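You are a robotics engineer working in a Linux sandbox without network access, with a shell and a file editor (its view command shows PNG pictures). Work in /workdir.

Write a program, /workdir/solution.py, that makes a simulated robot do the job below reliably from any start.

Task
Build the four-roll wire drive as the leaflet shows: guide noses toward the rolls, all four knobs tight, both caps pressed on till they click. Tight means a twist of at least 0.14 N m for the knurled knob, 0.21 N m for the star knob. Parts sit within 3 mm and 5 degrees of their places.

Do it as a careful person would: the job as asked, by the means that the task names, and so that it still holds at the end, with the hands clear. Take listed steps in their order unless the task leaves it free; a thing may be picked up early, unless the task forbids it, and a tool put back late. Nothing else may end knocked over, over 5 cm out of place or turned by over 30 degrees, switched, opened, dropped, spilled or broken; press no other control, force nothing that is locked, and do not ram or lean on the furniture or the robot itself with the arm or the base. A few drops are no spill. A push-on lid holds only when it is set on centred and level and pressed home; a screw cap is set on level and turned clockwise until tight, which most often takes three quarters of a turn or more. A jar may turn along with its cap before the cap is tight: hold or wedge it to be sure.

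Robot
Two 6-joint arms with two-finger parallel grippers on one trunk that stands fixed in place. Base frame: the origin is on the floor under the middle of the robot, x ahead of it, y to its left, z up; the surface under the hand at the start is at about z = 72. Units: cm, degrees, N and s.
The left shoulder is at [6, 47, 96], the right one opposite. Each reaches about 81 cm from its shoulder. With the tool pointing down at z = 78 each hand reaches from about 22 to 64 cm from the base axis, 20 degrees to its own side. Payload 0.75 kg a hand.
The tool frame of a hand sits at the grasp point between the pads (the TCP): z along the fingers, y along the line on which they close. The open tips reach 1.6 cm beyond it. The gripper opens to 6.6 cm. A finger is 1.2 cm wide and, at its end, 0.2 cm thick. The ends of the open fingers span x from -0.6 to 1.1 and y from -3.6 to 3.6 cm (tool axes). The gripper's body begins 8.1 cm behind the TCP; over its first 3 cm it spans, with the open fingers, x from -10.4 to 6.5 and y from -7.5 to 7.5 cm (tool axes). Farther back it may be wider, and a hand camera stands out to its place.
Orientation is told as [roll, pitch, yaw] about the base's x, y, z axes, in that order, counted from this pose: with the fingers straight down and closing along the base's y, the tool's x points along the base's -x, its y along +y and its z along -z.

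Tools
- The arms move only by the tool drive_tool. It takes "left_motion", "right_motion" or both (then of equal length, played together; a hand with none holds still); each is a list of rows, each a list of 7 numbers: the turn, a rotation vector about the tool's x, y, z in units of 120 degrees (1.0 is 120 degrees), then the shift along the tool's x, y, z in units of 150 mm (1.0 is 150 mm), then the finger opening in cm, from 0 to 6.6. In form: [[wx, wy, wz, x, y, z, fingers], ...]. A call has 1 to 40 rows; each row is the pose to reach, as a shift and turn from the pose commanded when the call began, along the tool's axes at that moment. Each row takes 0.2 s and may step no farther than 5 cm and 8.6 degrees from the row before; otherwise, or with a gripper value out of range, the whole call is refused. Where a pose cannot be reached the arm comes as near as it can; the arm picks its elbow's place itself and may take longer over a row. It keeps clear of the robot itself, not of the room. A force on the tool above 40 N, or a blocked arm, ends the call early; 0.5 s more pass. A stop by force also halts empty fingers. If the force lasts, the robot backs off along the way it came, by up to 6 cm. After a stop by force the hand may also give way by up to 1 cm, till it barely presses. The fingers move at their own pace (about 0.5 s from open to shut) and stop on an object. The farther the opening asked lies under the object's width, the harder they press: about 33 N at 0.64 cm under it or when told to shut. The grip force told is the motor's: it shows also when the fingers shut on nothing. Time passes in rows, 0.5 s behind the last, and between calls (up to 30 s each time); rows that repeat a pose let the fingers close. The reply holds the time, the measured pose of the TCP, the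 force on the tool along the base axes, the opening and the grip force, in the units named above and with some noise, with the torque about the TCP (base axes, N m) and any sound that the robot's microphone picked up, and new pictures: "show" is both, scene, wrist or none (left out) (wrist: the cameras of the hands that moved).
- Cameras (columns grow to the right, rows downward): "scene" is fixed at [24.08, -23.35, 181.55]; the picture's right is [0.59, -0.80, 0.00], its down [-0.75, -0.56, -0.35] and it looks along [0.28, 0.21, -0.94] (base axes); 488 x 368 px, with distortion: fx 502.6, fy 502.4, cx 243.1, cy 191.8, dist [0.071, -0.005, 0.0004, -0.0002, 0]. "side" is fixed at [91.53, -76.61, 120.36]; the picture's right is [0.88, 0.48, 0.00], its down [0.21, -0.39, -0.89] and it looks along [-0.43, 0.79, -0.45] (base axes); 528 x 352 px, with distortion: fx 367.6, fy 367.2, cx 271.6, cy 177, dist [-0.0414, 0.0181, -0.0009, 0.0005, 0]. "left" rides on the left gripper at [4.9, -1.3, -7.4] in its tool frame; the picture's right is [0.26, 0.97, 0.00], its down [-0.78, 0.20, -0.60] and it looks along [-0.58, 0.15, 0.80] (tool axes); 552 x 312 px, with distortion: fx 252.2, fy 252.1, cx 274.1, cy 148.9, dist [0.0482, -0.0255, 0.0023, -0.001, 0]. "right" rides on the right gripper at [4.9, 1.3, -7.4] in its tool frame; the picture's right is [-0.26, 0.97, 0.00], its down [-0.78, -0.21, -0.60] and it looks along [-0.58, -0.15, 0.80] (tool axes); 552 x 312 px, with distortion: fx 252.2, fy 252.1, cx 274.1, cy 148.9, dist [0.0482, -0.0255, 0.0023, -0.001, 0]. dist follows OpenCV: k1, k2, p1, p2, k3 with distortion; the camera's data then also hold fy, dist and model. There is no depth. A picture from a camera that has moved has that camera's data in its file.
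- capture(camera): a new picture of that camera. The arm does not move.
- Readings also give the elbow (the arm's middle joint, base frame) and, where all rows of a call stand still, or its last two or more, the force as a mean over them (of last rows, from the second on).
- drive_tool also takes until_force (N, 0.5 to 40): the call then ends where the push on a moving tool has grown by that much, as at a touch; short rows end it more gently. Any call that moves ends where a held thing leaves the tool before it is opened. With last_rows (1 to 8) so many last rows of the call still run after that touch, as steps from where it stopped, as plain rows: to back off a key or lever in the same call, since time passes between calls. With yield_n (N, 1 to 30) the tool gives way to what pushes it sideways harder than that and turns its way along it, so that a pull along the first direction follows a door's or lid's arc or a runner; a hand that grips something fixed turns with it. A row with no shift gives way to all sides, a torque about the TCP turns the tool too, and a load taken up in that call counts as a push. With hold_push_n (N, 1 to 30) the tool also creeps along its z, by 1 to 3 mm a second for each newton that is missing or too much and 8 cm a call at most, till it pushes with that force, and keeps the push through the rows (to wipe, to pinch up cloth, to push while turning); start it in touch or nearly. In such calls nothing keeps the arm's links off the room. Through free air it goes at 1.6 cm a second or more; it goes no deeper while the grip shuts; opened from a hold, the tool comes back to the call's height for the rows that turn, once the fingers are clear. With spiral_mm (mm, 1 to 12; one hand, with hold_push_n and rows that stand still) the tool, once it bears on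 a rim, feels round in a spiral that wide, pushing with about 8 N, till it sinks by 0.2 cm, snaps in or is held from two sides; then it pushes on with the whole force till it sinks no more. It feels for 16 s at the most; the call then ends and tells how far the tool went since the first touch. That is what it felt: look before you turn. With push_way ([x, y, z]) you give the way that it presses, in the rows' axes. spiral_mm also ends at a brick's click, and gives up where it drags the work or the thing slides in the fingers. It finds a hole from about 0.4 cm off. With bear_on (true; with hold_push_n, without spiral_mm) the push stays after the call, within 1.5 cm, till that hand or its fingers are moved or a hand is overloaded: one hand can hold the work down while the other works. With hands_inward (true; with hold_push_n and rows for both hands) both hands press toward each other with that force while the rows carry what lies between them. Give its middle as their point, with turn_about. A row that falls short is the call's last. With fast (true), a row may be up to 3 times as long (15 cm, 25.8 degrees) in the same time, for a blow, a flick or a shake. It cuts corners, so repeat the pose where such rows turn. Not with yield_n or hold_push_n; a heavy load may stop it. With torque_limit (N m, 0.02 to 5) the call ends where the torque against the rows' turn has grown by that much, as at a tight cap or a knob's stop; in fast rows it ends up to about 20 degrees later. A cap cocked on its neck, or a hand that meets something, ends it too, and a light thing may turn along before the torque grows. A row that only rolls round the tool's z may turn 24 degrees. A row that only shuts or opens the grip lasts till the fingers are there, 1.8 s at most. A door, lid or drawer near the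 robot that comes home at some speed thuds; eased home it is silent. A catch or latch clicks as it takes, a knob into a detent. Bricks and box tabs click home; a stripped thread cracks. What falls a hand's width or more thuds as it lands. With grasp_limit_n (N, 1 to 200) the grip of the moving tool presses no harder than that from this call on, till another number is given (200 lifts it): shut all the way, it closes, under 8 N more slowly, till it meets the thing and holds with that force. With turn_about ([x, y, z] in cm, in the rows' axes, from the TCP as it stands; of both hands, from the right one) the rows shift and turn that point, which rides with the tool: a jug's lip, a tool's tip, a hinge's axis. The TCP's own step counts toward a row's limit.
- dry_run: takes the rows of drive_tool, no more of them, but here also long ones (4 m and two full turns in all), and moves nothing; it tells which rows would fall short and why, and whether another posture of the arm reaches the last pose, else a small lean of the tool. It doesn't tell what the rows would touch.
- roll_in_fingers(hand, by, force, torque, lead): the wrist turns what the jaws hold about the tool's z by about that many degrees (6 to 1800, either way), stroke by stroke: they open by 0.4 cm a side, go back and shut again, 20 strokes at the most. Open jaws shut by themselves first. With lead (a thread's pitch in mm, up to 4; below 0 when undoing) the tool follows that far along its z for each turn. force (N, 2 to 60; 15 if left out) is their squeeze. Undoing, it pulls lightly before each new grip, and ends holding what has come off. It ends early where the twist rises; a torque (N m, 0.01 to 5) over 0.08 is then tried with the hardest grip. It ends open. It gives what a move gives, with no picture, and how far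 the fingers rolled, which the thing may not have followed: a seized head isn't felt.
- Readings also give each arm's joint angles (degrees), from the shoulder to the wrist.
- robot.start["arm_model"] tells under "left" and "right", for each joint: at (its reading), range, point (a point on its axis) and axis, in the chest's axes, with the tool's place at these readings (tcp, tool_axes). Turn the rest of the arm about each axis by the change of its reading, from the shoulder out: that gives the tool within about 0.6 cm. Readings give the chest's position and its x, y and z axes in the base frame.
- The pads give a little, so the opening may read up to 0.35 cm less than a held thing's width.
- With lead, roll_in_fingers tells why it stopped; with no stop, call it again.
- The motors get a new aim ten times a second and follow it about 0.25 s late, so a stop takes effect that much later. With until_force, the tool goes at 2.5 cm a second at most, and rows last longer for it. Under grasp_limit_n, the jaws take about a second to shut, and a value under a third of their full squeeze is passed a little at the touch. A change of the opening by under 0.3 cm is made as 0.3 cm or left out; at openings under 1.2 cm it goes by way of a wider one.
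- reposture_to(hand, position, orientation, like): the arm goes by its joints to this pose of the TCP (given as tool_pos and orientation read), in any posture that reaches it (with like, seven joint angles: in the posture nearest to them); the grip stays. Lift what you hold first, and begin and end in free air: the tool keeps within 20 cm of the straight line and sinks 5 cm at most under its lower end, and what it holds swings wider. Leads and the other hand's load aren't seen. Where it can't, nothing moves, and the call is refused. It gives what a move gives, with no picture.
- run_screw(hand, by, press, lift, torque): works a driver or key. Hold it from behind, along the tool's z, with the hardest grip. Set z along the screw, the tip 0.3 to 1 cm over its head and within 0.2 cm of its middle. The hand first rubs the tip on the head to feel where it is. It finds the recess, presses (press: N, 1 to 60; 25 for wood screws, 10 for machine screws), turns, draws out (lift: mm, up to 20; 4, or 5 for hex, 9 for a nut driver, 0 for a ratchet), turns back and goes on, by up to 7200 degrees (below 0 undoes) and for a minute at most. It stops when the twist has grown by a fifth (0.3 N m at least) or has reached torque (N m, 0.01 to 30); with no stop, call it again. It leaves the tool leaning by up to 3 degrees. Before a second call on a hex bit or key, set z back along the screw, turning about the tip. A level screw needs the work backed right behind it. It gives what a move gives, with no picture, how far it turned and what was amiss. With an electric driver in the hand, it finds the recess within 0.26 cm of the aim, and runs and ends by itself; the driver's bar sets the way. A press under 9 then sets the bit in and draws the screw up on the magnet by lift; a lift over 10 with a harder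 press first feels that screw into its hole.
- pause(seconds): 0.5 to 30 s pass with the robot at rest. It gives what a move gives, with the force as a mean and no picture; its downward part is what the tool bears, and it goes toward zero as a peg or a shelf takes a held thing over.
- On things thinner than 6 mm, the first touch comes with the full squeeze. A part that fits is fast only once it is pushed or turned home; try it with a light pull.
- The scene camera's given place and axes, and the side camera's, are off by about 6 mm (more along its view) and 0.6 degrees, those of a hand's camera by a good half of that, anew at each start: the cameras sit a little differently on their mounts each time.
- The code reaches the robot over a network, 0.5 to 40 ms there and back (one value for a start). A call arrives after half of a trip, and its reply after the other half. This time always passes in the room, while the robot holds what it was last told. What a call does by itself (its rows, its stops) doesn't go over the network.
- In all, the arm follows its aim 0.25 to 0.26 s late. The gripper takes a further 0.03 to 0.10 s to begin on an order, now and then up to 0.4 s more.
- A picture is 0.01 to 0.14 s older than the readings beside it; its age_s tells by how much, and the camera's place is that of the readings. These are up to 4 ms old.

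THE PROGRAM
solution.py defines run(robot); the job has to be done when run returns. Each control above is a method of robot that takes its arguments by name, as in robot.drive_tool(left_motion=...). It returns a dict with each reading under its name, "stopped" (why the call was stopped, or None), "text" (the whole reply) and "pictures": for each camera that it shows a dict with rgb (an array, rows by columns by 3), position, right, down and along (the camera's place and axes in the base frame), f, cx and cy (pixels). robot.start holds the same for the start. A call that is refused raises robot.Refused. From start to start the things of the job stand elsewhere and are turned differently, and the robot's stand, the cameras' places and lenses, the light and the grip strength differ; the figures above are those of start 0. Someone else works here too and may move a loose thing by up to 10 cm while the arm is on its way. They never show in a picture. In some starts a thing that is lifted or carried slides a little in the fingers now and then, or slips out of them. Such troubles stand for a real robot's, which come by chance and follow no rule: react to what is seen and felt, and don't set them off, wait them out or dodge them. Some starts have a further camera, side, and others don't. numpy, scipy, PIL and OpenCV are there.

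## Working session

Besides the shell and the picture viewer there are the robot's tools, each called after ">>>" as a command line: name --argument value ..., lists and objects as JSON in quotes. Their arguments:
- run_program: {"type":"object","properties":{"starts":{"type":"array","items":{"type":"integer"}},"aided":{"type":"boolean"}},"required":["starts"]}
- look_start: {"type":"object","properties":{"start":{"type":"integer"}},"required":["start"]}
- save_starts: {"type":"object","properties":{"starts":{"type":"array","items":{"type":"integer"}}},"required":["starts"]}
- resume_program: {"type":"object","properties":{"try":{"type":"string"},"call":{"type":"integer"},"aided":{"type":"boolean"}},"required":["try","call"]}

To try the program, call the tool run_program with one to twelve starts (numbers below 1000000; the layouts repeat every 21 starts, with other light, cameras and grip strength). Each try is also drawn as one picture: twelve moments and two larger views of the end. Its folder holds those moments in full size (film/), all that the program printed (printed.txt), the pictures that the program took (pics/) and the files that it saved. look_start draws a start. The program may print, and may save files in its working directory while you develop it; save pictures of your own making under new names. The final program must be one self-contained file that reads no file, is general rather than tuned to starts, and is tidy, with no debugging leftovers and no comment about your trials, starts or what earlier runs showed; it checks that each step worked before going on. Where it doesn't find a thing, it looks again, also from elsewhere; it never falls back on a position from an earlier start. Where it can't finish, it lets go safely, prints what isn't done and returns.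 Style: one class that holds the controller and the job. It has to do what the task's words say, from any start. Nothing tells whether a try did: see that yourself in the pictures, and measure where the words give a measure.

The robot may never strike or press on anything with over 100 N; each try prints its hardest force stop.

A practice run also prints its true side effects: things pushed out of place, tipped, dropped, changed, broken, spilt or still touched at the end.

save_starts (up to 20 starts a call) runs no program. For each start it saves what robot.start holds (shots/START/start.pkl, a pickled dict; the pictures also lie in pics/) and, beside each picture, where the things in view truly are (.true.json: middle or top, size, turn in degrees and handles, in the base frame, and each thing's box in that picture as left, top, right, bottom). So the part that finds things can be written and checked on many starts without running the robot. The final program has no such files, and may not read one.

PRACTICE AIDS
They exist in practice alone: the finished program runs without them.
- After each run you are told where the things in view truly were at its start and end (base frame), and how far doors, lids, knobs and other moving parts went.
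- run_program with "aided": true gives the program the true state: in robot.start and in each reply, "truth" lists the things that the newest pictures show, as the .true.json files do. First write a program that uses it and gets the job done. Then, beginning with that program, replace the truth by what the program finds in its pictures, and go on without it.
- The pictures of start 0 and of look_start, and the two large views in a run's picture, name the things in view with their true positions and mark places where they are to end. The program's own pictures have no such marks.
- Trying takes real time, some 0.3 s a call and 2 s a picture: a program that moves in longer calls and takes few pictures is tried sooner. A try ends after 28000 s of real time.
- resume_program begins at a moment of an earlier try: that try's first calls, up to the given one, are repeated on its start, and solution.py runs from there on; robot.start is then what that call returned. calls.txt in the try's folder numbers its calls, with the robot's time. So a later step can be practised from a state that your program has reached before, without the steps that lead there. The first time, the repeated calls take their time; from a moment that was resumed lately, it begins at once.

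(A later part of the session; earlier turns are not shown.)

```bash
cd /workdir && cat src/c_shape.py src/e_core.py
```

```text
# ---------------------------------------------------------------- shapes
# Plate frame: on its top face at the middle pocket, x away from the robot. A part's frame lies at the
# middle of its underside (under the axle for a pressure arm), turned like the plate when assembled.
# A block is an upright box with rounded corners: x, y, half length, half width, radius, bottom, top.

PLATE_HEIGHT = 5.42
PLATE_OUTLINE = rectangle(9.44, 10.44, x=2.01)
POCKETS = (8., 0., -8.)
LANES = (3.6, -3.6)
MOTOR_X, SHAFT_X, AXLE_X, PIN_X, STUD_X = -3.744, -2., 2.06, 5.62, 8.82
POSTS = [(x, y, r, z0, z1) for y in LANES for x, r, z0, z1 in (
    (SHAFT_X, .5, 0, 2.22), (SHAFT_X, .27, 2.22, 3.13), (PIN_X, .3, 0, 1.36), (STUD_X, .35, 0, 2.1))]
FACES = ((0, -1), (1, -1), (0, 1), (1, 1))


def disc(r, z0, z1, x=0., y=0.):
    return x, y, 0, 0, r, z0, z1


PLATE_BLOCKS = ([(2, 0, 9.5, 10.5, 0, -PLATE_HEIGHT, 0), (2, 0, 9.5, 11.5, 0, -PLATE_HEIGHT, .2 - PLATE_HEIGHT),
                 disc(.47, 0, 1.4, MOTOR_X)] + [(0, y, .92, 1.44, 0, 0, .5) for y in POCKETS]
                + [disc(r, z0, z1, x, y) for x, y, r, z0, z1 in POSTS])
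GUIDES = ('inlet', 'middle', 'outlet')
GUIDE_BLOCK = (0, 0, .6, 1.1, 0, 0, 2.6)


def kind(blocks, width, low, period):
    """width: across the grip; low: how far above the underside the fingertips stay; period: of its symmetry."""
    return SimpleNamespace(blocks=blocks, width=width, low=low, period=period * DEG,
                           height=max(block[6] for block in blocks))


KINDS = {
    'inlet': kind([GUIDE_BLOCK, (0, -1.6, 0, .5, .35, 1.2, 2.)], 1.2, 1., 360),
    'middle': kind([GUIDE_BLOCK], 1.2, 1., 180),
    'outlet': kind([GUIDE_BLOCK, (0, 1.6, 0, .5, .35, 1.2, 2.)], 1.2, 1., 360),
    'pinion': kind([disc(1.8, 0, 1.)], 3.5, .2, 60),
    'gear': kind([disc(2.2, 0, 1.)], 4.3, .2, 0),
    'drive': kind([disc(2., 0, 1.2)], 4., .25, 0),
    'knurl': kind([disc(1.3, 0, 1.4)], 2.6, .3, 0),
    'arm': kind([(3.44, 0, 4.55, 1.1, 0, 0, 1.), disc(.5, 1., 2.1), disc(.35, 2.1, 3.)], 1., 1.2, 360),
    'star': kind([disc(1.65, .9, 2.), disc(.95, 0, .9)], 3.2, .8, 60),
    'press': kind([disc(2., 0, 1.2)], 4., .25, 0),
    'cap': kind([disc(.9, 0, 1.4)], 1.8, .3, 0)}


# The leaflet's steps in their order: the part and its place on the plate.
STEPS = ([(name, (0, y, 0)) for name, y in zip(GUIDES, POCKETS)] + [('pinion', (MOTOR_X, 0, 0))]
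         + [(name, (x, y, z)) for name, x, z in (
             ('gear', SHAFT_X, 0), ('drive', SHAFT_X, 1.), ('knurl', SHAFT_X, 2.2), ('arm', AXLE_X, 0),
             ('star', STUD_X, 1.), ('press', AXLE_X, 1.), ('cap', AXLE_X, 2.2)) for y in LANES])


def block_planes(block, T, grow=0.):
    x, y, a, b, r, z0, z1 = block
    outline = rectangle(a + r, b + r, x, y) if a + b else circle(r, 12, x, y)
    return prism(outline, z0, z1, -grow) @ inv(T)


def distance(X, block):
    """Signed distance of points from a block."""
    x, y, a, b, r, z0, z1 = block
    u, v = np.abs(X[..., 0] - x) - a, np.abs(X[..., 1] - y) - b
    side = np.hypot(u.clip(0), v.clip(0)) + np.minimum(np.maximum(u, v), 0) - r
    over = np.maximum(z0 - X[..., 2], X[..., 2] - z1)
    return np.hypot(side.clip(0), over.clip(0)) + np.minimum(np.maximum(side, over), 0)


def plate_model(eye):
    E, solids = [], [prism(PLATE_OUTLINE, -.92, -.11)]
    for i, (axis, sign) in enumerate(FACES):
        a, b = PLATE_OUTLINE[i - 1], PLATE_OUTLINE[i]
        z = -.875 if (eye[axis] - a[axis]) * sign > 0 else -.09
        E.append(line((*a, z), (*b, z), 14))
    for y in POCKETS:
        outer, inner = rectangle(.925, 1.44, y=y), rectangle(.64, 1.135, y=y)
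        for i, (axis, sign) in enumerate(FACES):
            facing = (eye[axis] - outer[i, axis]) * sign / np.linalg.norm(eye - (0, y, 0))
            if abs(facing) > .25:
                wall = outer if facing > 0 else inner
                E += [line((*wall[i - 1], z), (*wall[i], z), 4 - i % 2, dark) for z, dark in ((0, UP), (.51, -UP))]
        for sign in (-1, 1):
            solids.append(prism(rectangle(.142, 1.44, sign * .782, y), 0, .51, .04))
            solids.append(prism(rectangle(.925, .152, 0, y + sign * 1.288), 0, .51, .04))
    for x, y, r, z0, z1 in POSTS:
        near, plain = np.arctan2(eye[1] - y, eye[0] - x), int(x != STUD_X)
        solids.append(prism(circle(r, 16, x, y), z0, z1, .02))
        E.append(flanks(r, z0, z1, 4, eye, x, y))
        if z0 == 0:
            E.append(arc(r, 0, 3, near, 1, x, y, up=plain))
        E.append(arc(r, z1 - .03, 3, near, 1, x, y, up=-1) if r > .4 else
                 arc(r - .07, z1, 3, near + np.pi, .9, x, y, up=plain))
    foot, top = circle(.47, 6, MOTOR_X), circle(.345, 6, MOTOR_X)
    solids.append(prism(foot, 0, 1.336, .02))
    for i in range(6):
        E += [line((*foot[i - 1], 0), (*foot[i], 0), 1), line((*top[i - 1], 1.39), (*top[i], 1.39), 1),
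              line((*foot[i], 0), (*foot[i], 1.29), 3)]
    return np.vstack(E), solids


def box_edges(eye, outline, z0, z1, counts):
    facing = [(eye[axis] - outline[i, axis]) * sign / np.linalg.norm(eye - (*outline[i], z1))
              for i, (axis, sign) in enumerate(FACES)]
    E = []
    for i in range(4):
        E.append(line((*outline[i - 1], z1), (*outline[i], z1), counts[i % 2]))
        if facing[i] > .12:
            E.append(line((*outline[i - 1], z0), (*outline[i], z0), counts[i % 2]))
        if max(facing[i], facing[(i + 1) % 4]) > .12:
            E.append(line((*outline[i], z0), (*outline[i], z1), counts[2]))
    return E


def polygon(outline, z, n=1, inward=0):
    return np.vstack([line((*a, z), (*b, z), n, (*(-inward * (a + b)), 0))
                      for a, b in zip(np.roll(outline, 1, 0), outline)])


def part_edges(name, eye):
    near, solids = np.arctan2(eye[1], eye[0]), []
    if name == 'pinion':
        E = [polygon(circle(.478, 6), .97, 4, 1), arc(1.77, .97, 30, near + np.pi, 2.2)]
    elif name == 'gear':
        E = [arc(.517, .97, 24, out=-1), arc(2.25, .97, 30, near + np.pi, 1.9)]
    elif name == 'drive':
        E = [arc(.517, 1.19, 20, out=-1), arc(1.677, 1.19, 32, out=-1), arc(1.935, 1.19, 24),
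             arc(2.01, .04, 8, near, 1.1)]
    elif name == 'press':
        E = [arc(.517, 1.17, 24, out=-1), arc(1.94, 1.17, 36), arc(1.99, .02, 10, near, 1.2),
             flanks(1.95, 0, 1.17, 3, eye)]
    elif name == 'knurl':
        E = [arc(.312, 1.38, 16, out=-1), arc(1.21, 1.38, 28), arc(1.25, 0, 12, near, 1.2),
             flanks(1.3, 0, 1.38, 4, eye)]
    elif name == 'cap':
        E = [arc(.897, 1.22, 12, near, 1.6), arc(.897, 1.22, 8, near + np.pi, 1.2), arc(.895, .01, 12, near, 1.3),
             flanks(.895, 0, 1.22, 5, eye)]
    elif name == 'star':
        lobes = circle(1, 48) * (1.579 + .115 * np.cos(np.arange(48) * np.pi / 4))[:, None]
        under = polygon(lobes, .9)
        E = [arc(.387, 2., 14, out=-1), arc(.56, 2., 20, out=1), polygon(lobes, 1.91), arc(.936, 0, 6, near, 1),
             under[under[:, :2] @ (np.cos(near), np.sin(near)) > .5]]
        solids = [prism(circle(1.48), .9, 1.8, .1)]
    elif name == 'arm':
        E = box_edges(eye, rectangle(4.53, 1.085, 3.44), 0, .99, (4, 12, 1))
        E += [arc(.345, .99, 12, x=PIN_X - AXLE_X, out=-1), arc(.446, .99, 12, x=STUD_X - AXLE_X, out=-1),
              flanks(.49, .99, 2.09, 4, eye), arc(.49, .99, 6, near, 1.2), flanks(.354, 2.09, 2.84, 3, eye),
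              arc(.284, 2.94, 4, near + np.pi, 1)]
        solids = [prism(circle(.49), .99, 2.09), prism(circle(.354), 2.09, 2.94)]
    else:
        outline, nose = rectangle(.575, 1.1), {'inlet': -1, 'middle': 0, 'outlet': 1}[name]
        E, solids = box_edges(eye, outline, .01, 2.55, (7, 4, 7)), [prism(outline, 0, 2.55, .05)]
        if nose:
            across = np.cross((0, 1, 0), eye - (0, 0, 1.6))
            across /= np.linalg.norm(across)
            E += [line((0, nose * 1.1, 1.6) + side * .5 * across, (0, nose * 2.4, 1.6) + side * .21 * across, 6)
                  for side in (-1, 1)]
    return np.vstack(E), solids


def part_model(name):
    return lambda eye: part_edges(name, eye)


# Cross-sections of a finger along the tool's z: z, far x, near x, inner y, outer y (from the pad's plane).
FINGER = np.array([[1.6, -.19, .77, 0, .32], [-1.7, -1.33, 1.47, 0, 1.64],
                   [-4.3, -2.7, 2.9, 0, 3.2], [-8., -2.9, 2.9, 0, 4.2]])


def finger_model(opening):
    E = []
    for side in (-1, 1):
        for a, b, n, dark in (((-.189, -.005, 1.6), (-1.915, .454, -3.4), 14, (1, 1, 0)),
                              ((-.189, -.005, 1.6), (.772, -.005, 1.6), 6, (0, 1, 0)),
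                              ((.772, .339, 1.6), (1.468, 1.642, -1.7), 14, (-1, -1, 0))):
            a, b = np.add([a, b], (0, opening / 2, 0)) * (1, side, 1)
            E.append(line(a, b, n, np.multiply(dark, (1, side, 1))))
    return lambda eye: (np.vstack(E), [])


def finger_hulls(opening, grow=0.):
    """Corner points of the convex pieces of both fingers, in the tool frame."""
    return [np.array([(x, side * (opening / 2 + y), z + grow) for z, far, near, inner, outer in FINGER[i:i + 2]
                      for x in (far - grow, near + grow) for y in (inner - grow, outer + grow)])
            for side in (-1, 1) for i in range(2)]


def hand_points(opening, side):
    """Points on the fingers and on the gripper's body, in the tool frame, and the margin that each wants."""
    fingers = []
    for z in (1.6, 1.2, .7, .1, -.7, -1.7, -3, -4.3, -6):
        far, near, inner, outer = (np.interp(-z, -FINGER[:, 0], column) for column in FINGER[:, 1:].T)
        fingers += [(x, s * (opening / 2 + y), z) for x in np.linspace(far, near, 4) for y in (inner, outer)
                    for s in (-1, 1)]
    body = [np.stack(np.meshgrid(*ticks), -1).reshape(-1, 3) for ticks in (
        ((-3, 0, 3), np.linspace(-7.5, 7.5, 9), (-8.1, -11)),
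        ((-10.4, -8, -5.5), (-2.5, 0, 2.5), (-8.1, -11)),
        ((3.8, 6.5), np.array([-1.5, 0, 1.5]) - 1.3 * side, (-6.7, -8.5, -11)),
        ((-3.5, 3.5), (-3.5, 0, 3.5), (-14, -18, -22)))]
    points = np.vstack([fingers, *body])
    return points, np.interp(-points[:, 2], (-1.6, 8), (0, .5))


def grasp(name, heading, tilt, lift=0.):
    """Tool pose in a part's frame that holds it at the fingertips."""
    R, x = hand_axes(heading, tilt), .29 + .4 * np.sin(tilt)
    return pose(UP * (KINDS[name].low + lift + (FINGER[0, 2] - x) * np.sin(tilt)) - R @ (x, 0, FINGER[0, 0]), R)


# ---------------------------------------------------------------- the controller and the job

FRICTION = np.array([.22, .75, .55, .12, .15, .3]) * DEG
ARM_PRIOR = np.r_[np.array([1.2, .8, .8, 3, 3, 3]) * DEG, .8, .8, .4, spread(.3, .35)]
CALIBRATION_PRIOR = np.r_[3, 3, 3 * DEG, ARM_PRIOR, ARM_PRIOR]
CARRY_HEIGHT = TABLE + PLATE_HEIGHT + 7.5


class WireDrive:
    def __init__(self, robot):
        self.robot = robot
        self.reply = start = robot.start
        self.arms = [self.describe_arm(start, name, side) for name, side in (('left', 1), ('right', -1))]
        self.left, self.right = self.arms
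        self.plate = self.leaflet = None
        self.parts = []
        self.sightings = []
        self.calibration = np.zeros(len(CALIBRATION_PRIOR))

    @staticmethod
    def describe_arm(start, name, side):
        model = start['arm_model'][name]
        points = np.array(model['point'] + [model['tcp']])
        upper, fore, hand = np.linalg.norm(points[[3, 5, 7]] - points[[1, 3, 5]], axis=1)
        arm = SimpleNamespace(name=name, side=side, shoulder=points[1] + start['chest position'],
                              links=(0, upper, fore, 0, 0, hand), offset=np.zeros(6), shift=np.zeros(3),
                              bias=np.zeros((2, 6)), way=np.zeros(6), part=None, held=None, parked=False,
                              grip=start[name + '_width'], width=start[name + '_width'])
        tool = read_pose(start, name)
        arm.q = inverse(arm, tool)
        arm.command = arm.q - WireDrive.sag(arm, arm.q)
        arm.mount = arm.nominal_mount = inv(tool) @ make_view(start['pictures'][name]).T
        return arm

    # ------------------------------------------------------------ moving

    @staticmethod
    def sag(arm, q):
        """How far the joints come to rest beyond their command under the hand's weight."""
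        T, J = forward(arm, q, True)
        lever = (J[:3].T + np.cross(J[3:].T, T[:3, :3] @ (-4, 0, -10)))[:, 2]
        return (np.array([.05, 0, -.9, 0, .7, 0]) - np.array([0, .015, .02, .2, .06, .2]) * lever) * DEG

    @staticmethod
    def tool(arm):
        return tool_at(arm, arm.q)

    def note(self, reply):
        self.reply = reply
        for arm in self.arms:
            arm.q = inverse(arm, read_pose(reply, arm.name))
            arm.width = reply[arm.name + '_width']

    def send(self, arm, commands, grips=None, **options):
        """Play joint commands as drive_tool rows; False if the robot cut them short."""
        grips = [arm.grip] * len(commands) if grips is None else grips
        rows, last = [], arm.command
        for q, grip in zip(commands, grips):
            sweep = np.abs(forward(arm, last, True)[1] @ (q - last))
            n = int(max(np.linalg.norm(sweep[:3]) / 3.5, np.linalg.norm(sweep[3:]) / (7 * DEG),
                        np.abs(q - last).max() / (9 * DEG))) + 1
            rows += [(last + (q - last) * (i + 1) / n, grip) for i in range(n)]
            last = q
        while rows:
            batch, rows = rows[:40], rows[40:]
            origin = forward(arm, arm.command)
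            motion = [[*map(float, np.roll(gap(origin, forward(arm, q)), 3) / np.repeat([120 * DEG, 15], 3)),
                       float(np.clip(grip, 0, 6.6))] for q, grip in batch]
            extra = {key: value for key, value in options.items() if key != 'show' or not rows}
            self.note(self.robot.drive_tool(**{arm.name + '_motion': motion}, **extra))
            arm.command, arm.grip = batch[-1]
            if self.reply['stopped'] or 'out of reach' in self.reply['text'] or 'hold_push_n' in options:
                arm.command, arm.way = arm.q - self.sag(arm, arm.q), np.zeros(6)
                return False
        return True

    def aim(self, arm, q, way):
        """Command that brings the joints to the readings q when they arrive going that way."""
        return q - self.sag(arm, q) + FRICTION * way - (arm.bias[0] * (1 - way) + arm.bias[1] * (1 + way)) / 2

    def follow(self, arm, path, grips=None, rest=0, **options):
        """Go through joint readings, leading each joint by its friction."""
        last, commands = arm.q, []
        for q in path:
            moving = np.abs(q - last) > .06 * DEG
            arm.way = np.where(moving, np.sign(q - last), arm.way)
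            last = np.where(moving, q, last)
            commands.append(self.aim(arm, q, arm.way))
        if grips is not None:
            grips = list(np.broadcast_to(grips, len(path))) + [np.ravel(grips)[-1]] * rest
        return self.send(arm, commands + commands[-1:] * rest, grips, **options)

    @staticmethod
    def straight(arm, start, goal, stride=1.):
        """Joint readings along a straight, eased line."""
        d = gap(start, goal)
        n = int(1.5 * max(np.linalg.norm(d[:3]) / stride, np.linalg.norm(d[3:]) / (5 * DEG))) + 1
        return [joints_for(arm, blend(start, goal, t)) for t in ease(n)]

    @staticmethod
    def curved(arm, start, goal):
        """Eased line in joint space, which keeps the wrist from folding, raised wherever it would dip."""
        ends = tool_at(arm, start), tool_at(arm, goal)
        n = int(1.5 * max(np.linalg.norm(gap(*ends)[:3]) / 3.3, np.abs(goal - start).max() / (8 * DEG))) + 2
        path = []
        for t in ease(n):
            q = start + (goal - start) * t
            p = tool_at(arm, q)[:3, 3]
            dip = max(0, ends[0][2, 3] * (1 - t) + ends[1][2, 3] * t - p[2])
            path.append(q - np.eye(6)[1] * dip / np.linalg.norm((p - arm.shoulder)[:2]))
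        return path

    @staticmethod
    def learn(arm, target, joints):
        """Book what the joints missed their target by on the side they came from."""
        miss = (arm.q - target) * joints
        for row, way in enumerate((-1, 1)):
            arm.bias[row] += miss * np.where(arm.way == way, 1, .3)
        arm.bias = arm.bias.clip(-1.5 * DEG, 1.5 * DEG)

    def glide(self, arm, goal, stride=1., free=True, **options):
        path = self.straight(arm, self.tool(arm), goal, stride)
        moving = np.abs(path[-1] - arm.q) > .3 * DEG
        done = self.follow(arm, path, **options)
        if done and free:
            self.learn(arm, path[-1], .7 * moving)
        return done

    def travel(self, arm, goal, height=CARRY_HEIGHT, **options):
        """Up, across at a safe height and down."""
        start, arm.parked = self.tool(arm), False
        top = [lifted(T, max(0, height - T[2, 3])) for T in (start, goal)]
        path = self.straight(arm, start, top[0], 2.) if top[0][2, 3] > start[2, 3] + .3 else [arm.q]
        path += self.curved(arm, path[-1], joints_for(arm, top[1]))
        if top[1][2, 3] > goal[2, 3]:
            path += self.straight(arm, top[1], goal, 2.)
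        arm.bias *= .5
        done = self.follow(arm, path, **options)
        if done:
            self.learn(arm, path[-1], .7 * (np.abs(path[-1] - path[max(-len(path), -4)]) > .3 * DEG))
        return done

    def hover(self, arm, goal, point, slack, tries=4):
        """Come down on a pose, each time from the same side of every joint, till a tool point is within the slack."""
        q = joints_for(arm, goal)
        above = joints_for(arm, lifted(goal, 1.2)) - q
        aside = np.array([.4, 0, 0, 1, 0, 1]) * DEG * np.where(np.abs(above) > .1 * DEG, np.sign(above), 1)
        for attempt in range(tries):
            self.follow(arm, [q + above * t + aside * t * t for t in (.7, 1, 1, .8, .6, .4, .25, .12, .05, 0)])
            self.learn(arm, q, .8 if attempt == 0 else .6)
            miss = apply(self.tool(arm), point) - apply(goal, point)
            if np.hypot(*miss[:2]) < slack:
                break
        return miss

    def fingers(self, arm, opening, **options):
        return self.send(arm, [arm.command] * 2, [opening] * 2, **options)

    def park(self, arm):
        if not arm.parked:
            self.travel(arm, pose((27, 38 * arm.side, 96), hand_axes(-10 * DEG * arm.side, 0)), 88.)
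        arm.parked = True

    def make_room(self, arm):
        self.park(self.right if arm is self.left else self.left)

    # ------------------------------------------------------------ looking

    def look(self, arm, picture=None):
        """The hand camera's picture at its calibrated pose, with the fingers marked as blocking."""
        if picture is None:
            picture = self.robot.capture(camera=arm.name)['pictures'][arm.name]
        view = make_view(picture)
        view.arm, view.opening = arm, arm.width
        view.q = inverse(arm, view.T @ inv(arm.nominal_mount))
        view.tool = tool_at(arm, view.q)
        view.T = view.tool @ arm.mount
        view.blockers = [ConvexHull(apply(view.tool, hull)).equations for hull in finger_hulls(arm.width, .1)]
        blocked = np.zeros(view.free.shape, np.uint8)
        for hull in finger_hulls(arm.width, .2):
            cv2.fillConvexPoly(blocked, cv2.convexHull(project(view, apply(view.tool, hull)).astype(np.int32)), 1)
        view.free = blocked == 0
        if arm.part:
            arm.part.T = view.tool @ arm.held
        return view

    def among(self, view, subject=None):
        """The view with all known things but its subject as further blockers."""
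        solids = [block_planes(block, part.T, .04) for part in self.parts if part is not subject
                  for block in KINDS[part.kind].blocks]
        if subject is not None:
            solids.append(prism(PLATE_OUTLINE, -1, -.1) @ inv(self.plate))
        return SimpleNamespace(**{**vars(view), 'blockers': view.blockers + solids})

    def set_calibration(self, x):
        self.calibration = x
        self.plate = pose((*x[:2], 0)) @ self.plate_guess @ flat(0, 0, 0, x[2])
        for arm, own in zip(self.arms, x[3:].reshape(2, -1)):
            arm.offset, arm.shift, arm.mount = own[:6], own[6:9], arm.nominal_mount @ step(own[9:])

    def calibrate(self):
        """Joint offsets, arm bases, camera mounts and plate pose that explain all sightings."""
        def residuals(x):
            self.set_calibration(x)
            out = [x / CALIBRATION_PRIOR]
            for arm, q, seen, rows in self.sightings:
                expected = inv(arm.mount)
                if q is not None:
                    expected = expected @ inv(tool_at(arm, q)) @ self.plate
                r = rows[:, :6] @ gap(seen, expected) - rows[:, 6]
                out.append(r / (1 + r @ r / 100) ** .25)
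            return np.hstack(out)
        self.set_calibration(least_squares(residuals, self.calibration, x_scale=CALIBRATION_PRIOR, max_nfev=15).x)

    def sight_fingers(self, view):
        bare = SimpleNamespace(**{**vars(view), 'blockers': [], 'free': np.ones_like(view.free)})
        model = finger_model(view.opening)
        fits = [fit_pose([bare], model, T, spread(.5, 1), (10, 6, 4, 3, 2))
                for T in search_pose(bare, model, [view.tool], 25)]
        if fits and fits[0].share > .7:
            self.sightings.append((view.arm, None, inv(view.T) @ fits[0].T, condense(fits[0], spread(.01, .1))))

    def sight_plate(self, view, doubt):
        """Find the plate in a view whose pose may be off by `doubt` degrees."""
        along, guesses = view.T[:3, 2], []
        middle = view.T[:3, 3] + 15 * along
        for roll in np.arange(-(doubt // 2), doubt // 2 + 1) * 2 * DEG:
            for depth in ((-1.6, 0, 1.6) if doubt > 4 else (-.7, 0, .7) if doubt > 1 else (0,)):
                guesses.append(step(np.r_[middle + depth * along, roll * along]) @ pose(-middle) @ self.plate)
        fits = [fit_pose([view], plate_model, T, spread(2, 5), (6, 4, 3, 2))
                for T in search_pose(view, plate_model, guesses, int(8 * doubt))[:4]]
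        best = max(fits, key=lambda fit: fit.share, default=None)
        say('plate', view.arm.name, best and (round(best.share, 2), best.count))
        if best is None or best.share < .7 or best.count < 90:
            return False
        self.sightings.append((view.arm, view.q, inv(view.T) @ best.T, condense(best, spread(.02, .1))))
        return True

    # ------------------------------------------------------------ finding the plate

    @staticmethod
    def viewpoint(arm, target, heading, tilt, distance):
        """Tool pose whose camera sees the target between and beyond the fingers."""
        R = hand_axes(heading, tilt)
        return pose(target - R @ (arm.mount[:3, 3] * (1, 0, 1) + distance * np.array([-.5, 0, .87])), R)

    @staticmethod
    def bearing(arm, point):
        return np.arctan2(point[1] - arm.shoulder[1], point[0] - arm.shoulder[0])

    def guess_plate(self):
        """Rough place of the plate from the scene camera: the patch of its size that is greyer than the table."""
        view = make_view(self.robot.capture(camera='scene')['pictures']['scene'])
        xs, ys = np.arange(25, 85, .25), np.arange(-40, 40, .25)
        grid = np.stack([*np.meshgrid(xs, ys, indexing='ij'), np.full((len(xs), len(ys)), TABLE + PLATE_HEIGHT)], -1)
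        image = np.log(sample(cv2.GaussianBlur(view.rgb, (0, 0), .6), project(view, grid)).clip(0) + 8)
        blue = image[..., 2] - image[..., :2].mean(2)
        grey = np.float32(np.abs(blue - np.median(blue[in_frame(view, grid)]) - .25) < .13) * in_frame(view, grid)
        score = 2 * cv2.blur(grey, (83, 75)) - cv2.blur(grey, (99, 91))
        i, j = np.unravel_index(score.argmax(), score.shape)
        return flat(xs[i] - PLATE_OUTLINE[:, 0].mean(), ys[j], TABLE + PLATE_HEIGHT)

    def calibrate_arm(self, arm):
        middle, found = apply(self.plate, (1, 0, 0)), 0
        for turn, tilt, distance in ((-25, 12, 24), (-45, 22, 17), (0, 0, 36), (32, 10, 30), (30, 33, 17),
                                     (0, 18, 16), (-15, 8, 30), (15, 20, 22), (-35, 15, 20), (0, 10, 25)):
            heading = self.bearing(arm, middle) - turn * DEG * arm.side
            poses = [self.viewpoint(arm, middle, heading, (tilt + extra) * DEG, distance) for extra in range(0, 25, 3)]
            poses = [T for T in poses if reach_margin(joints_for(arm, T)) > 5 and T[2, 3] > middle[2] + 6]
            if not poses:
                continue
            self.travel(arm, poses[0], 0., rest=2, show='wrist')
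            view = self.look(arm, self.reply['pictures'][arm.name])
            if found < 3:
                self.sight_fingers(view)
            if self.sight_plate(view, 8 if found == 0 else 4 if found < 3 else 2):
                found += 1
                self.calibrate()
            if found == 6:
                break
        return found >= 4
```

```bash
cd /workdir && cat src/f_plan.py src/g_job.py src/x_dev.py mk.py exp.py dev.py vw.py
```

```text
    # ------------------------------------------------------------ choosing grasps

    def obstacles(self, subject=None):
        things = [(self.plate, PLATE_BLOCKS)] + [(p.T, KINDS[p.kind].blocks) for p in self.parts if p is not subject]
        if self.leaflet is not None:
            things.append((self.leaflet, [(1, 0, 1, 21.3, 0, 0, 31)]))
        return [(inv(T), blocks) for T, blocks in things]

    @staticmethod
    def clearance(arm, tools, opening, obstacles):
        """Room around the hand at each tool pose. What lies right under the fingertips counts less."""
        points, margins = hand_points(opening, arm.side)
        X = np.array([apply(T, points) for T in tools]) + .4 * UP
        room = X[..., 2] - TABLE
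        for frame, blocks in obstacles:
            Y = apply(frame, X)
            for block in blocks:
                near = distance(Y[:, 0], block) < 16
                room[near] = np.minimum(room[near], distance(Y[near], block))
        return (room - margins).min(1)

    def rate(self, arm, tools, opening, obstacles):
        """Merit of tool poses: 1 with ample room and reach, below 0 where there is none."""
        joints = [joints_for(arm, T) for T in tools]
        reach = np.array([min(reach_margin(q), reach_margin(joints_for(arm, lifted(T, 5))))
                          for q, T in zip(joints, tools)])
        merit = np.minimum((reach - 2) / 5, 1)
        good = np.flatnonzero(merit > 0)
        if len(good):
            room = self.clearance(arm, [tools[i] for i in good], opening, obstacles)
            merit[good] = np.minimum(merit[good], (room + .1) / .55)
        return merit - .04 * np.abs(np.array(joints)[:, 3])

    def stances(self, arm, name, T, tilt, spare, obstacles):
        """For each way to hold a part (heading within its symmetry): the best merit and tool pose at the pose T."""
        period = KINDS[name].period or 10 * DEG
        headings = np.arange(0, 360, 10) * DEG
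        if name in GUIDES or name == 'star':
            headings = headings[9::18] if name in GUIDES else headings[::6]
        if not KINDS[name].period:
            T = flat(*T[:3, 3])
        headings = headings[np.abs(wrap(headings + yaw_of(T) - self.bearing(arm, T[:3, 3]))) < 105 * DEG]
        tools, best = [T @ grasp(name, heading, tilt) for heading in headings], {}
        if tools:
            for heading, tool, merit in zip(headings, tools,
                                            self.rate(arm, tools, KINDS[name].width + spare, obstacles)):
                way = round(heading / DEG) % round(period / DEG)
                if merit > best.get(way, (-9,))[0]:
                    best[way] = merit, tool
        return best

    def plan_move(self, part, goals, arms):
        """The best arm, grasp and goal for one pick and place."""
        obstacles, best = self.obstacles(part), SimpleNamespace(merit=-9)
        for arm in arms:
            for tilt in np.arange(0, 49, 6) * DEG:
                picks = self.stances(arm, part.kind, part.T, tilt, .8, obstacles)
                if max([merit for merit, _ in picks.values()], default=-9) <= max(best.merit, 0):
                    continue
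                for goal in goals:
                    for way, (merit, tool) in self.stances(arm, part.kind, goal, tilt, .5, obstacles).items():
                        if way in picks:
                            merits = merit, picks[way][0]
                            merit = min(merits) + .1 * max(merits) - .25 * abs(tilt - 12 * DEG)
                            if merit > best.merit:
                                best = SimpleNamespace(merit=merit, arm=arm, tilt=tilt, goal=goal,
                                                       pick=picks[way][1], put=tool)
        return best

    # ------------------------------------------------------------ picking up

    def find_part(self, part, view, reach, turns=(0,)):
        """Fit a part near where it is thought to stand."""
        view, model = self.among(view, part), part_model(part.kind)
        guesses = [part.T @ flat(0, 0, 0, turn * DEG) for turn in turns]
        fits = []
        for T in search_pose(view, model, guesses, reach)[:3]:
            prior = flat(*T[:2, 3], part.T[2, 3], yaw_of(T))
            fits.append(fit_pose([view], model, T, spread((1, 1, .2), (.4, .4, 8)), (5, 3, 2), prior))
        return max(fits, key=lambda fit: fit.share, default=None)

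    def pick(self, part, plan):
        arm, shape = plan.arm, KINDS[part.kind]
        self.make_room(arm)
        hold = inv(part.T) @ plan.pick
        self.travel(arm, lifted(plan.pick, 4.5), grips=min(6.6, shape.width + 3), show='wrist')
        first = self.look(arm, self.reply['pictures'][arm.name])
        fit = self.find_part(part, first, 40, (-6, 0, 6) if shape.period else (0,))
        say('first', round(fit.share, 2), fit.count, sh(inv(part.T) @ fit.T))
        self.settle_part(part, fit.T)
        self.glide(arm, lifted(part.T @ hold, shape.height - shape.low + .6), grips=shape.width + 1.2, show='wrist')
        second = self.look(arm, self.reply['pictures'][arm.name])
        fit = fit_pose([self.among(view, part) for view in (first, second)], part_model(part.kind), part.T,
                       spread((1, 1, .3), (.4, .4, 8)))
        say('second', round(fit.share, 2), fit.count, sh(inv(part.T) @ fit.T))
        self.settle_part(part, fit.T)
        goal = part.T @ hold
        miss = self.hover(arm, lifted(goal, shape.height - shape.low + .4), inv(hold)[:3, 3], .12, 2)
        self.glide(arm, goal, .5)
        say('hover miss', miss, 'down miss', self.tool(arm)[:3, 3] - goal[:3, 3])
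        arm.held = inv(self.tool(arm)) @ part.T
        self.fingers(arm, 0)
        say('width', arm.width, self.reply[arm.name + '_finger_force'], self.tool(arm)[:3, 3] - goal[:3, 3])
        arm.part = part
        arm.held[1, 3] = 0
        self.glide(arm, lifted(goal, 3), show='wrist')
        return self.check_hold(arm, self.look(arm, self.reply['pictures'][arm.name]))

    @staticmethod
    def settle_part(part, T):
        part.T = flat(*T[:3, 3], yaw_of(T) if KINDS[part.kind].period else yaw_of(part.T))

    def check_hold(self, arm, view):
        fit = fit_pose([view], part_model(arm.part.kind), view.tool @ arm.held, spread((.2, .2, .15), (3, 3, 4)),
                       (6, 4, 3, 2))
        say('hold', round(fit.share, 2), fit.count, sh(inv(view.tool @ arm.held) @ fit.T))
        if not KINDS[arm.part.kind].period:
            fit.T = fit.T @ flat(0, 0, 0, -yaw_of(inv(view.tool @ arm.held) @ fit.T))
        arm.held = inv(view.tool) @ fit.T
        arm.part.T = fit.T
        return fit.share > .6

    def sight_slot(self, view):
        fit = fit_pose([self.among(view)], plate_model, self.plate, spread(.2, .3), (5, 3, 2))
        say('plate', round(fit.share, 2), fit.count, sh(inv(self.plate) @ fit.T))
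        return fit.T


import pickle, base64, zlib
np.set_printoptions(precision=2,suppress=True,linewidth=220,floatmode='fixed')
def say(*a): print('   ',*a)
KIND={'motor pinion':'pinion','inlet wire guide':'inlet','middle wire guide':'middle','outlet wire guide':'outlet','drive gear':'gear','drive roll':'drive','pressure arm':'arm','pressure roll':'press','knurled knob':'knurl','star knob':'star','axle cap':'cap'}
def truepose(t):
    k=KIND[t['name']];T=flat(*t['centre'][:2],t['foot_top_z'][0],(t['yaw']+90)*DEG)
    return T@pose({'inlet':(0,.65,0),'outlet':(0,-.65,0),'arm':(-3.45,0,0)}.get(k,(0,0,0)))
def sh(T): return np.r_[T[:3,3],Rotation.from_matrix(T[:3,:3]).as_euler('xyz',degrees=True)]
class Tap:
    def __init__(s,robot): s._r=robot;s.start=robot.start;s.Refused=robot.Refused;s.log=[('start',{},robot.start,None)];s.W=None;s.truth={};s.states={}
    def __getattr__(s,name):
        f=getattr(s._r,name)
        def call(**k):
            W=s.W
            o=f(**k)
            s.log.append((name,k,o,dict(cal=W.calibration.copy(),parts=[(p.kind,p.T.copy()) for p in W.parts],held=[a.part and (a.part.kind,a.held.copy()) for a in W.arms],cmd=[a.command.copy() for a in W.arms],way=[a.way.copy() for a in W.arms],note=getattr(W,'stage',''))))
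            if o.get('stopped') or 'out of reach' in o.get('text','') : print('  [%d] stopped:'%(len(s.log)-1),o.get('stopped'),[l for l in o['text'].split('\n') if 'reach' in l])
            return o
        return call
    def mark(s,label=''):
        d={k:v for k,v in vars(s.W).items() if k not in ('robot','reply','trace')}
        s.states[len(s.log)-1]=pickle.dumps(d);print('== mark',len(s.log)-1,label,'t',s.W.reply['time'])
    def save(s): pickle.dump(s.log,open('log.pkl','wb'));pickle.dump(s.states,open('states.pkl','wb'))
def begin(robot,state=None):
    R=Tap(robot)
    if state is None: W=WireDrive(R)
    else:
        W=WireDrive.__new__(WireDrive);vars(W).update(pickle.loads(zlib.decompress(base64.b64decode(state))));W.robot=R;W.reply=robot.start;W.trace=[]
    R.W=W;return R,W
def run(robot):
    R,W=begin(robot,globals().get('STATE'))
    try: experiment(R,W)
    except Exception:
        import traceback;print(traceback.format_exc())
    R.save()
import sys,glob,pickle,base64,zlib
# mk.py experiment.py [run call]
s=''.join(open(f).read() for f in sorted(glob.glob('src/[a-x]_*.py')))+'\n'+open(sys.argv[1]).read()
if len(sys.argv)>2:
    st=pickle.load(open(f'runs/{sys.argv[2]}/states.pkl','rb'));s+='\nSTATE=%r\n'%base64.b64encode(zlib.compress(st[int(sys.argv[3])])).decode()
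open('solution.py','w').write(s);compile(s,'solution.py','exec')
ENTRY=dict(inlet=.5,middle=.5,outlet=.5,pinion=1.4,gear=3.13,drive=2.13,knurl=.93,arm=2.1,star=1.1,press=2.,cap=.8)
def setup(R,W):
    for a in W.arms: W.park(a)
    W.plate_guess=W.guess_plate();W.set_calibration(W.calibration)
    for a in W.arms: W.make_room(a);print(W.calibrate_arm(a))
    print(sh(W.plate));
    for a in W.arms: print(a.offset/DEG,a.shift)
    W.parts=[SimpleNamespace(kind=KIND[t['name']],T=truepose(t),placed=False) for t in R.start['truth'] if t['name'] in KIND]
    d=W.plate@inv(flat(54,-4.5,77.42))
    for p in W.parts: p.T=d@p.T
def rel(W,a,goal): return sh(inv(goal)@W.tool(a)@a.held)
def tr(W,name):
    return [(t['centre'],t['yaw'],t['tilt']) for t in W.reply.get('truth',[]) if KIND.get(t['name'])==name]
def bring(R,W,name,slot,idx=0):
    p=[p for p in W.parts if p.kind==name and not p.placed][idx];goal=W.plate@pose(slot)
    m=W.plan_move(p,[goal],W.arms);a=m.arm
    print('---',name,a.name,'merit %.2f'%m.merit,'tilt',m.tilt/DEG);W.stage='pick '+name
    W.pick(p,m)
    # goal yaw that matches the planned put pose
    want=m.put@a.held;per=KINDS[name].period
    yaw=yaw_of(inv(goal)@want);yaw=yaw-wrap(yaw,per) if per else yaw
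    slotT=pose(slot)@flat(0,0,0,yaw);W.stage='over '+name
    W.travel(a,lifted(W.plate@slotT@inv(a.held),ENTRY[name]+1.2),rest=1,show='wrist')
    v=W.look(a,W.reply['pictures'][a.name]);W.check_hold(a,v);goal=W.sight_slot(v)@slotT
    return a,p,goal
def release(R,W,a,p,goal):
    W.stage='release';W.fingers(a,KINDS[p.kind].width+.7);a.part=None;p.T=goal;p.placed=True
    W.glide(a,lifted(W.tool(a),4),show='wrist');v=W.look(a,W.reply['pictures'][a.name])
    f=W.find_part(p,v,10);print('after',round(f.share,2),sh(inv(goal)@f.T),tr(W,p.kind))
def experiment(R,W):
    setup(R,W);R.mark('calibrated')
    for name,slot in (STEPS[0],STEPS[3],STEPS[4],STEPS[6]):
        a,p,goal=bring(R,W,name,slot);R.mark('over '+name)
        G=goal@inv(a.held);W.stage='insert'
        print('hover',W.hover(a,lifted(G,ENTRY[name]+.3),a.held[:3,3],.04))
        h=ENTRY[name]+.3
        while h>-.5:
            h-=.4;W.follow(a,[joints_for(a,lifted(G,h+d)) for d in (.25,.1,0)]);r=rel(W,a,goal);print('  h %.2f'%h,r,W.reply[a.name+'_force'])
            if r[2]-h>.6: break
        R.capture(camera=a.name)
        if r[2]>.2:
            Rm=forward(a,a.command)[:3,:3]
            W.send(a,[a.command]*2,hold_push_n=6,spiral_mm=3,push_way=[float(x) for x in Rm.T@-UP],show='wrist');print(W.reply['text'][:600]);print('  spiral',rel(W,a,goal),W.reply['time'])
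        release(R,W,a,p,goal);R.mark('done '+name)
import glob
open('/workdir/tmp/all.py','w').write(''.join(open(f).read() for f in sorted(glob.glob('/workdir/src/[a-x]_*.py'))))
exec(compile(open('/workdir/tmp/all.py').read(),'/workdir/tmp/all.py','exec'))
from view import *
def restore(run,call=None):
    st=pickle.load(open(f'/workdir/runs/{run}/states.pkl','rb'));W=WireDrive.__new__(WireDrive);vars(W).update(pickle.loads(st[max(st) if call is None else call]));W.trace=[];return W
def getview(W,L,i,name=None):
    o=L[i][2];name=name or [k for k in o['pictures'] if k in('left','right')][0];a=getattr(W,name)
    j=i
    while name+'_width' not in L[j][2]: j-=1
    a.width=L[j][2][name+'_width'];a.part=None;return W.look(a,o['pictures'][name])
def draw(v,items,s=3,crop=None):
    im=cv2.resize(v.rgb.astype(np.uint8),None,fx=s,fy=s,interpolation=cv2.INTER_CUBIC)
    for model,T,col in items:
        E=visible_edges(v,model,T)
        if not len(E): continue
        u,t,n=edge_pixels(v,E,T)
        for a,b in zip(u,t):
            a=(a+.5)*s-.5;cv2.line(im,tuple(((a-b*2)*16).astype(int).tolist()),tuple(((a+b*2)*16).astype(int).tolist()),col,1,cv2.LINE_AA,4)
    if crop is not None:
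        c=(project(v,crop[0])*s).astype(int);r=crop[1];im=np.pad(im,((r,r),(r,r),(0,0)));c=np.clip(c,0,v.size*s).astype(int);im=im[c[1]:c[1]+2*r,c[0]:c[0]+2*r]
    return np.ascontiguousarray(im[::-1,::-1])
def grid(ims,cols,out='/workdir/tmp/a.png',labels=None):
    ims=[im.copy() for im in ims]
    for i,im in enumerate(ims):
        if labels: cv2.putText(im,str(labels[i]),(5,20),0,.6,(255,255,0),2)
    while len(ims)%cols: ims.append(ims[0]*0)
    cv2.imwrite(out,np.vstack([np.hstack(ims[i:i+cols]) for i in range(0,len(ims),cols)])[...,::-1])
import sys
from dev import *
# vw.py run calls... : wrist pictures with the models as the program believed them
def state_at(run,i):
    st=pickle.load(open(f'runs/{run}/states.pkl','rb'));ks=[k for k in st if k>=i] or [max(st)];return restore(run,min(ks))
if __name__=='__main__':
    run=sys.argv[1];L=loadlog(run);ims=[];lab=[];plain='-p' in sys.argv;A=[a for a in sys.argv[2:] if a[0]!='-']
    calls=[i for a in A for i in (range(int(a.split(':')[0]),min(len(L),int(a.split(':')[1])+1)) if ':' in a else [int(a)])]
    calls=[i for i in calls if any(k in (L[i][2].get('pictures') or {}) for k in('left','right'))]
    for i in calls:
        W=state_at(run,i);W.set_calibration(L[i][3]['cal']);v=getview(W,L,i);j=min(i+1,len(L)-1)
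        items=[] if plain else [(part_model(k),T,(0,255,255)) for k,T in L[j][3]['parts']]+[(plate_model,W.plate,(0,255,0))]
        if L[j][3].get('held') and not plain: k,H=L[j][3]['held'][v.arm.side<0] or (None,None);items+=[(part_model(k),v.tool@H,(255,0,255))] if k else []
        z=3 if '-z' in sys.argv else 2
        ims.append(draw(v,items,z,(apply(v.tool,(0,0,1.5)),240)) if '-f' not in sys.argv else draw(v,items,1.15));lab.append(f"{i} {L[i][3]['note']}")
    grid(ims,4 if '-f' not in sys.argv else 3,labels=lab)
```

```bash
cd /workdir && cat view.py lib0.py; ls runs runs/010_start1; cat runs/010_start1/printed.txt | head -120
```

```text
import sys,cv2,numpy as np,pickle,glob
def loadlog(run): return pickle.load(open(glob.glob(f'/workdir/runs/{run}/log.pkl')[0],'rb'))
def tile(ims,out,cols=3,scale=None,labels=None,flip=True):
    L=[]; scale=scale or 3.45/cols
    for i,im in enumerate(ims):
        if flip and im.shape[1]==552: im=im[::-1,::-1]
        H,W=int(312*scale),int(552*scale)
        s=min(W/im.shape[1],H/im.shape[0]); im=cv2.resize(im[...,::-1],None,fx=s,fy=s,interpolation=cv2.INTER_CUBIC)
        c=np.zeros((H,W,3),np.uint8); c[:im.shape[0],:im.shape[1]]=im[:H,:W]
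        if labels: cv2.putText(c,str(labels[i]),(5,20),0,.6,(0,255,255),2)
        L.append(c)
    while len(L)%cols: L.append(L[0]*0)
    cv2.imwrite(out,np.vstack([np.hstack(L[i:i+cols]) for i in range(0,len(L),cols)]))
import pickle, numpy as np, cv2
def load(s): return pickle.load(open(f'/workdir/shots/{s}/start.pkl','rb'))
def K(p): return np.array([[p['f'],0,p['cx']],[0,p['fy'],p['cy']],[0,0,1.]])
def Rc(p): return np.array([p['right'],p['down'],p['along']],float)
def ray(p,uv):
    uv=np.array(uv,float).reshape(-1,1,2)
    n=cv2.undistortPoints(uv,K(p),np.array(p['dist'],float)).reshape(-1,2)
    return np.c_[n,np.ones(len(n))]@Rc(p)
def onz(p,uv,z):
    d=ray(p,uv); o=np.array(p['position']); return o+d*((z-o[2])/d[:,2])[:,None]
def proj(p,X):
    X=(np.array(X,float).reshape(-1,3)-p['position'])@Rc(p).T
    return cv2.projectPoints(X,np.zeros(3),np.zeros(3),K(p),np.array(p['dist'],float))[0].reshape(-1,2)
def tri(ps,uvs):
    A=np.zeros((3,3));b=np.zeros(3)
    for p,uv in zip(ps,uvs):
        d=ray(p,uv)[0];d/=np.linalg.norm(d);M=np.eye(3)-np.outer(d,d);A+=M;b+=M@p['position']
    return np.linalg.solve(A,b)
def ortho(p,z,x0,x1,y0,y1,s):
    xs=np.arange(x1,x0,-1/s);ys=np.arange(y1,y0,-1/s)
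    Y,X=np.meshgrid(ys,xs);uv=proj(p,np.c_[X.ravel(),Y.ravel(),np.full(X.size,z)]).reshape(*X.shape,2).astype(np.float32)
    return cv2.remap(p['rgb'],uv[...,0],uv[...,1],cv2.INTER_CUBIC)
runs:
003_start12
004_start0
005_start0
005_start12
006_start12
007_start1
008_start1
009_start1
010_start1

runs/010_start1:
calls.txt
film
film.png
log.pkl
pics
printed.txt
solution.py
states.pkl
    plate left (np.float64(0.91), 201)
    plate left (np.float64(0.87), 248)
    plate left (np.float64(0.88), 206)
    plate left (np.float64(0.88), 232)
    plate left (np.float64(0.89), 230)
    plate left (np.float64(0.93), 152)
True
    plate right (np.float64(0.89), 177)
    plate right (np.float64(0.89), 247)
    plate right (np.float64(0.83), 215)
    plate right (np.float64(0.9), 222)
    plate right (np.float64(0.88), 233)
    plate right (np.float64(0.91), 170)
True
[54.59 -4.99 77.42  0.00  0.00 -0.35]
[ 0.32  0.50 -1.25 -2.67 -2.47 -3.79] [-0.28  0.38 -0.22]
[-1.27 -0.04 -0.26  2.75  0.65 -0.06] [ 0.30 -0.35 -0.06]
== mark 16 calibrated t 60.0
--- inlet left merit 0.94 tilt 42.0
    first 0.88 17 [ 0.28 -0.06 -0.36 -0.00  0.06 -0.91]
    second 0.79 56 [-0.01 -0.00  0.00  0.31 -0.13  0.92]
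    hover miss [-0.15 -0.03 -0.07] down miss [-0.16 -0.04 -0.10]
    width 1.08 32.8 [-0.07 -0.06 -0.12]
    hold 0.82 17 [ 0.08  0.27  0.44 -7.96 -0.84  2.07]
    hold 1.0 16 [-0.01  0.13  0.14 -2.19 -0.78 -0.01]
    plate 0.96 27 [-0.04 -0.08  0.08 -0.37 -0.01 -0.25]
== mark 25 over inlet t 88.4
  [26] stopped: None ['left hand out of reach, approached as far as the arm can: row 9 (row 9: joint 2 at its end (1 is at the shoulder); short by 0.3 cm and 0.0 degrees)']
  [27] stopped: None ['left hand out of reach, approached as far as the arm can: row 2 (row 2: joint 2 at its end (1 is at the shoulder); short by 0.5 cm and 2.0 degrees)']
  [28] stopped: None ['left hand out of reach, approached as far as the arm can: row 2 (row 2: joint 2 at its end (1 is at the shoulder); short by 0.6 cm and 2.0 degrees)']
  [29] stopped: None ['left hand out of reach, approached as far as the arm can: row 2 (row 2: joint 2 at its end (1 is at the shoulder); short by 0.5 cm and 2.0 degrees)']
hover [0.05 0.61 0.13]
  [30] stopped: None ['left hand out of reach, approached as far as the arm can: row 1 (row 1: joint 2 at its end (1 is at the shoulder); short by 0.6 cm and 1.0 degrees)']
  h 0.40 [ 0.04  0.68  0.93  1.03 -0.24  1.44] [8.6, -3.1, 9.8]
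  [31] stopped: None ['left hand out of reach, approached as far as the arm can: row 1 (row 1: joint 2 at its end (1 is at the shoulder); short by 0.7 cm and 1.0 degrees)']
  h 0.00 [ 0.05  0.77  0.80  1.14 -0.34  1.52] [8.8, -4.0, 11.7]
  [33] stopped: None ['left hand out of reach, approached as far as the arm can: row 2 (row 2: joint 2 at its end (1 is at the shoulder); short by 0.0 cm and 0.0 degrees)']
time: 111.7
left_tool_pos: [54.17, 3.74, 79.72]
left_orientation: [-2.7, -26.5, -88.5]
left_force: [-1.2, 0.9, 4.4]
left_mean force: [5.39, -1.98, 7.33]
left_torque: [-0.08, -0.12, 0.05]
left_width: 1.08
left_finger_force: 32.6
left_joint angles: [35.1, 68.0, 0.0, 30.0, 24.3, 69.6, -60.1]
left_elbow: [30.6, 29.7, 101.69]
left hand out of reach, approached as far as the arm can: row 2 (row 2: joint 2 at its end (1 is at the shoulder); short by 0.0 cm and 0.0 degrees)
right_tool_pos: [26.49, -38.01, 96.07]
right_orientation: [-2.3, -1.2, 12.1]
right_force: [-0.3, 0.8, -0.2]
right_mean force: [0.
  spiral [0.04 0.53 0.78 2.20 1.02 7.50] 111.7
after 0.67 [-0.26  0.08 -0.16  0.32 -0.15 -0.86] [([53.7, 3.0, 78.9], -83.0, 29)]
== mark 35 done inlet t 114.5
--- pinion right merit 1.00 tilt 29.999999999999996
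    first 0.89 54 [-0.06 -0.36  0.26  0.02 -0.10  0.06]
    second 0.73 108 [ 0.07  0.16 -0.21  0.36 -0.16 -0.36]
    hover miss [-0.10 -0.01 -0.24] down miss [-0.07 -0.09 -0.03]
    width 3.35 32.9 [0.00 0.05 0.06]
    hold 0.83 41 [-0.05 -0.12  0.02 -0.75 -0.54  2.05]
    hold 0.95 41 [-0.02 -0.06 -0.10 -3.68  1.51  1.58]
    plate 0.94 100 [-0.01 -0.03  0.00  0.15 -0.07  0.07]
== mark 44 over pinion t 142.6
hover [-0.00  0.11 -0.04]
  h 1.30 [-0.01  0.14  1.64  0.47  0.05 -0.17] [-0.1, -0.5, 3.5]
  h 0.90 [-0.00  0.25  1.66  0.76 -0.09  0.15] [-1.3, -1.4, 7.0]
time: 171.7
left_tool_pos: [26.57, 39.56, 96.44]
left_orientation: [5.2, 3.3, -15.7]
left_force: [0.9, 0.5, -0.4]
left_mean force: [0.69, -0.13, -0.01]
left_torque: [0.0, 0.04, 0.0]
left_width: 1.89
left_finger_force: 0.1
left_joint angles: [24.1, -20.9, 0.0, 130.0, -4.8, 74.9, 9.6]
left_elbow: [1.29, 49.09, 126.2]
right_tool_pos: [50.02, -3.55, 81.21]
right_orientation: [-1.4, -36.7, 18.7]
right_force: [2.6, 4.3, 4.6]
right_mean force: [-0.24, -0.13, 6.73]
right_torque: [-0.02, -0.03, 0.02]
right_width: 3.34
right_finger_force: 32.9
right_joint angles: [50.9, 46.3, 0.0, 74.2, -37.4, 33.8, 59.
  spiral [-0.05  0.63  1.60  1.00  0.25 -0.84] 171.7
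after 0.5 [-0.11  0.55  0.18 -0.03 -0.16  6.19] [([51.4, -4.0, 78.9], -149.0, 32)]
== mark 54 done pinion t 174.5
--- gear left merit 0.29 tilt 29.999999999999996
    first 0.87 54 [ 0.06  0.02 -0.06  0.00  0.37 -0.08]
    second 0.88 108 [-0.20  0.07  0.19 -0.26  0.43  1.61]
    hover miss [0.11 0.20 0.09] down miss [-0.03  0.25 -0.19]
    width 4.17 32.7 [-0.01  0.21 -0.20]
    hold 0.86 43 [ 0.12 -0.06 -0.08  0.64  0.28  0.00]
    hold 0.98 44 [ 0.36 -0.16  0.05  0.77 -0.71 -0.04]
    plate 0.9 80 [-0.10  0.02  0.01 -0.05 -0.27 -0.17]
== mark 63 over gear t 199.9
hover [-0.05 -0.04 -0.02]
  h 3.03 [-0.10 -0.08  2.85 -0.07  0.43 -0.24] [-3.1, 2.0, 0.4]
  h 2.63 [ 0.11 -0.02  2.82  0.19 -0.33 -0.17] [0.4, -0.3, 1.3]
  h 2.23 [ 0.09 -0.14  2.41 -0.20 -0.29 -0.13] [1.2, -0.8, 3.1]
  h 1.83 [ 0.14 -0.11  2.41 -0.22 -0.50 -0.16] [0.2, 0.8, 5.2]
  h 1.43 [ 0.16 -0.08  2.37 -0.45 -0.70 -0.09] [-2.1, 3.8, 9.2]
  [74] stopped: stopped in row 2 (left hand): it sank and bears again, or is held from two sides; the commanded pose is now the measured one []
time: 226.3
left_tool_pos: [51.7, 0.5, 79.98]
left_orientation: [1.4, -27.7, -86.8]
left_force: [2.1, -0.2, 4.3]
left_mean force: [-0.08, 0.2, 7.08]
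left_torque: [0.02, 0.04, -0.03]
left_width: 4.1
left_finger_force: 30.2
left_joint angles: [39.8, 61.1, 0.0, 43.5, 22.7, 56.8, -56.2]
left_elbow: [28.42, 28.3, 105.3]
right_tool_pos: [26.96, -38.61, 96.21]
right_orientation: [-3.0, -0.6, 11.4]
right_force: [0.5, 1.0, -0.7]
right_mean force: [0.53, 0.45, -0.14]
right_torque: [0.03, -0.05, -0.03]
right_width: 4.24
```

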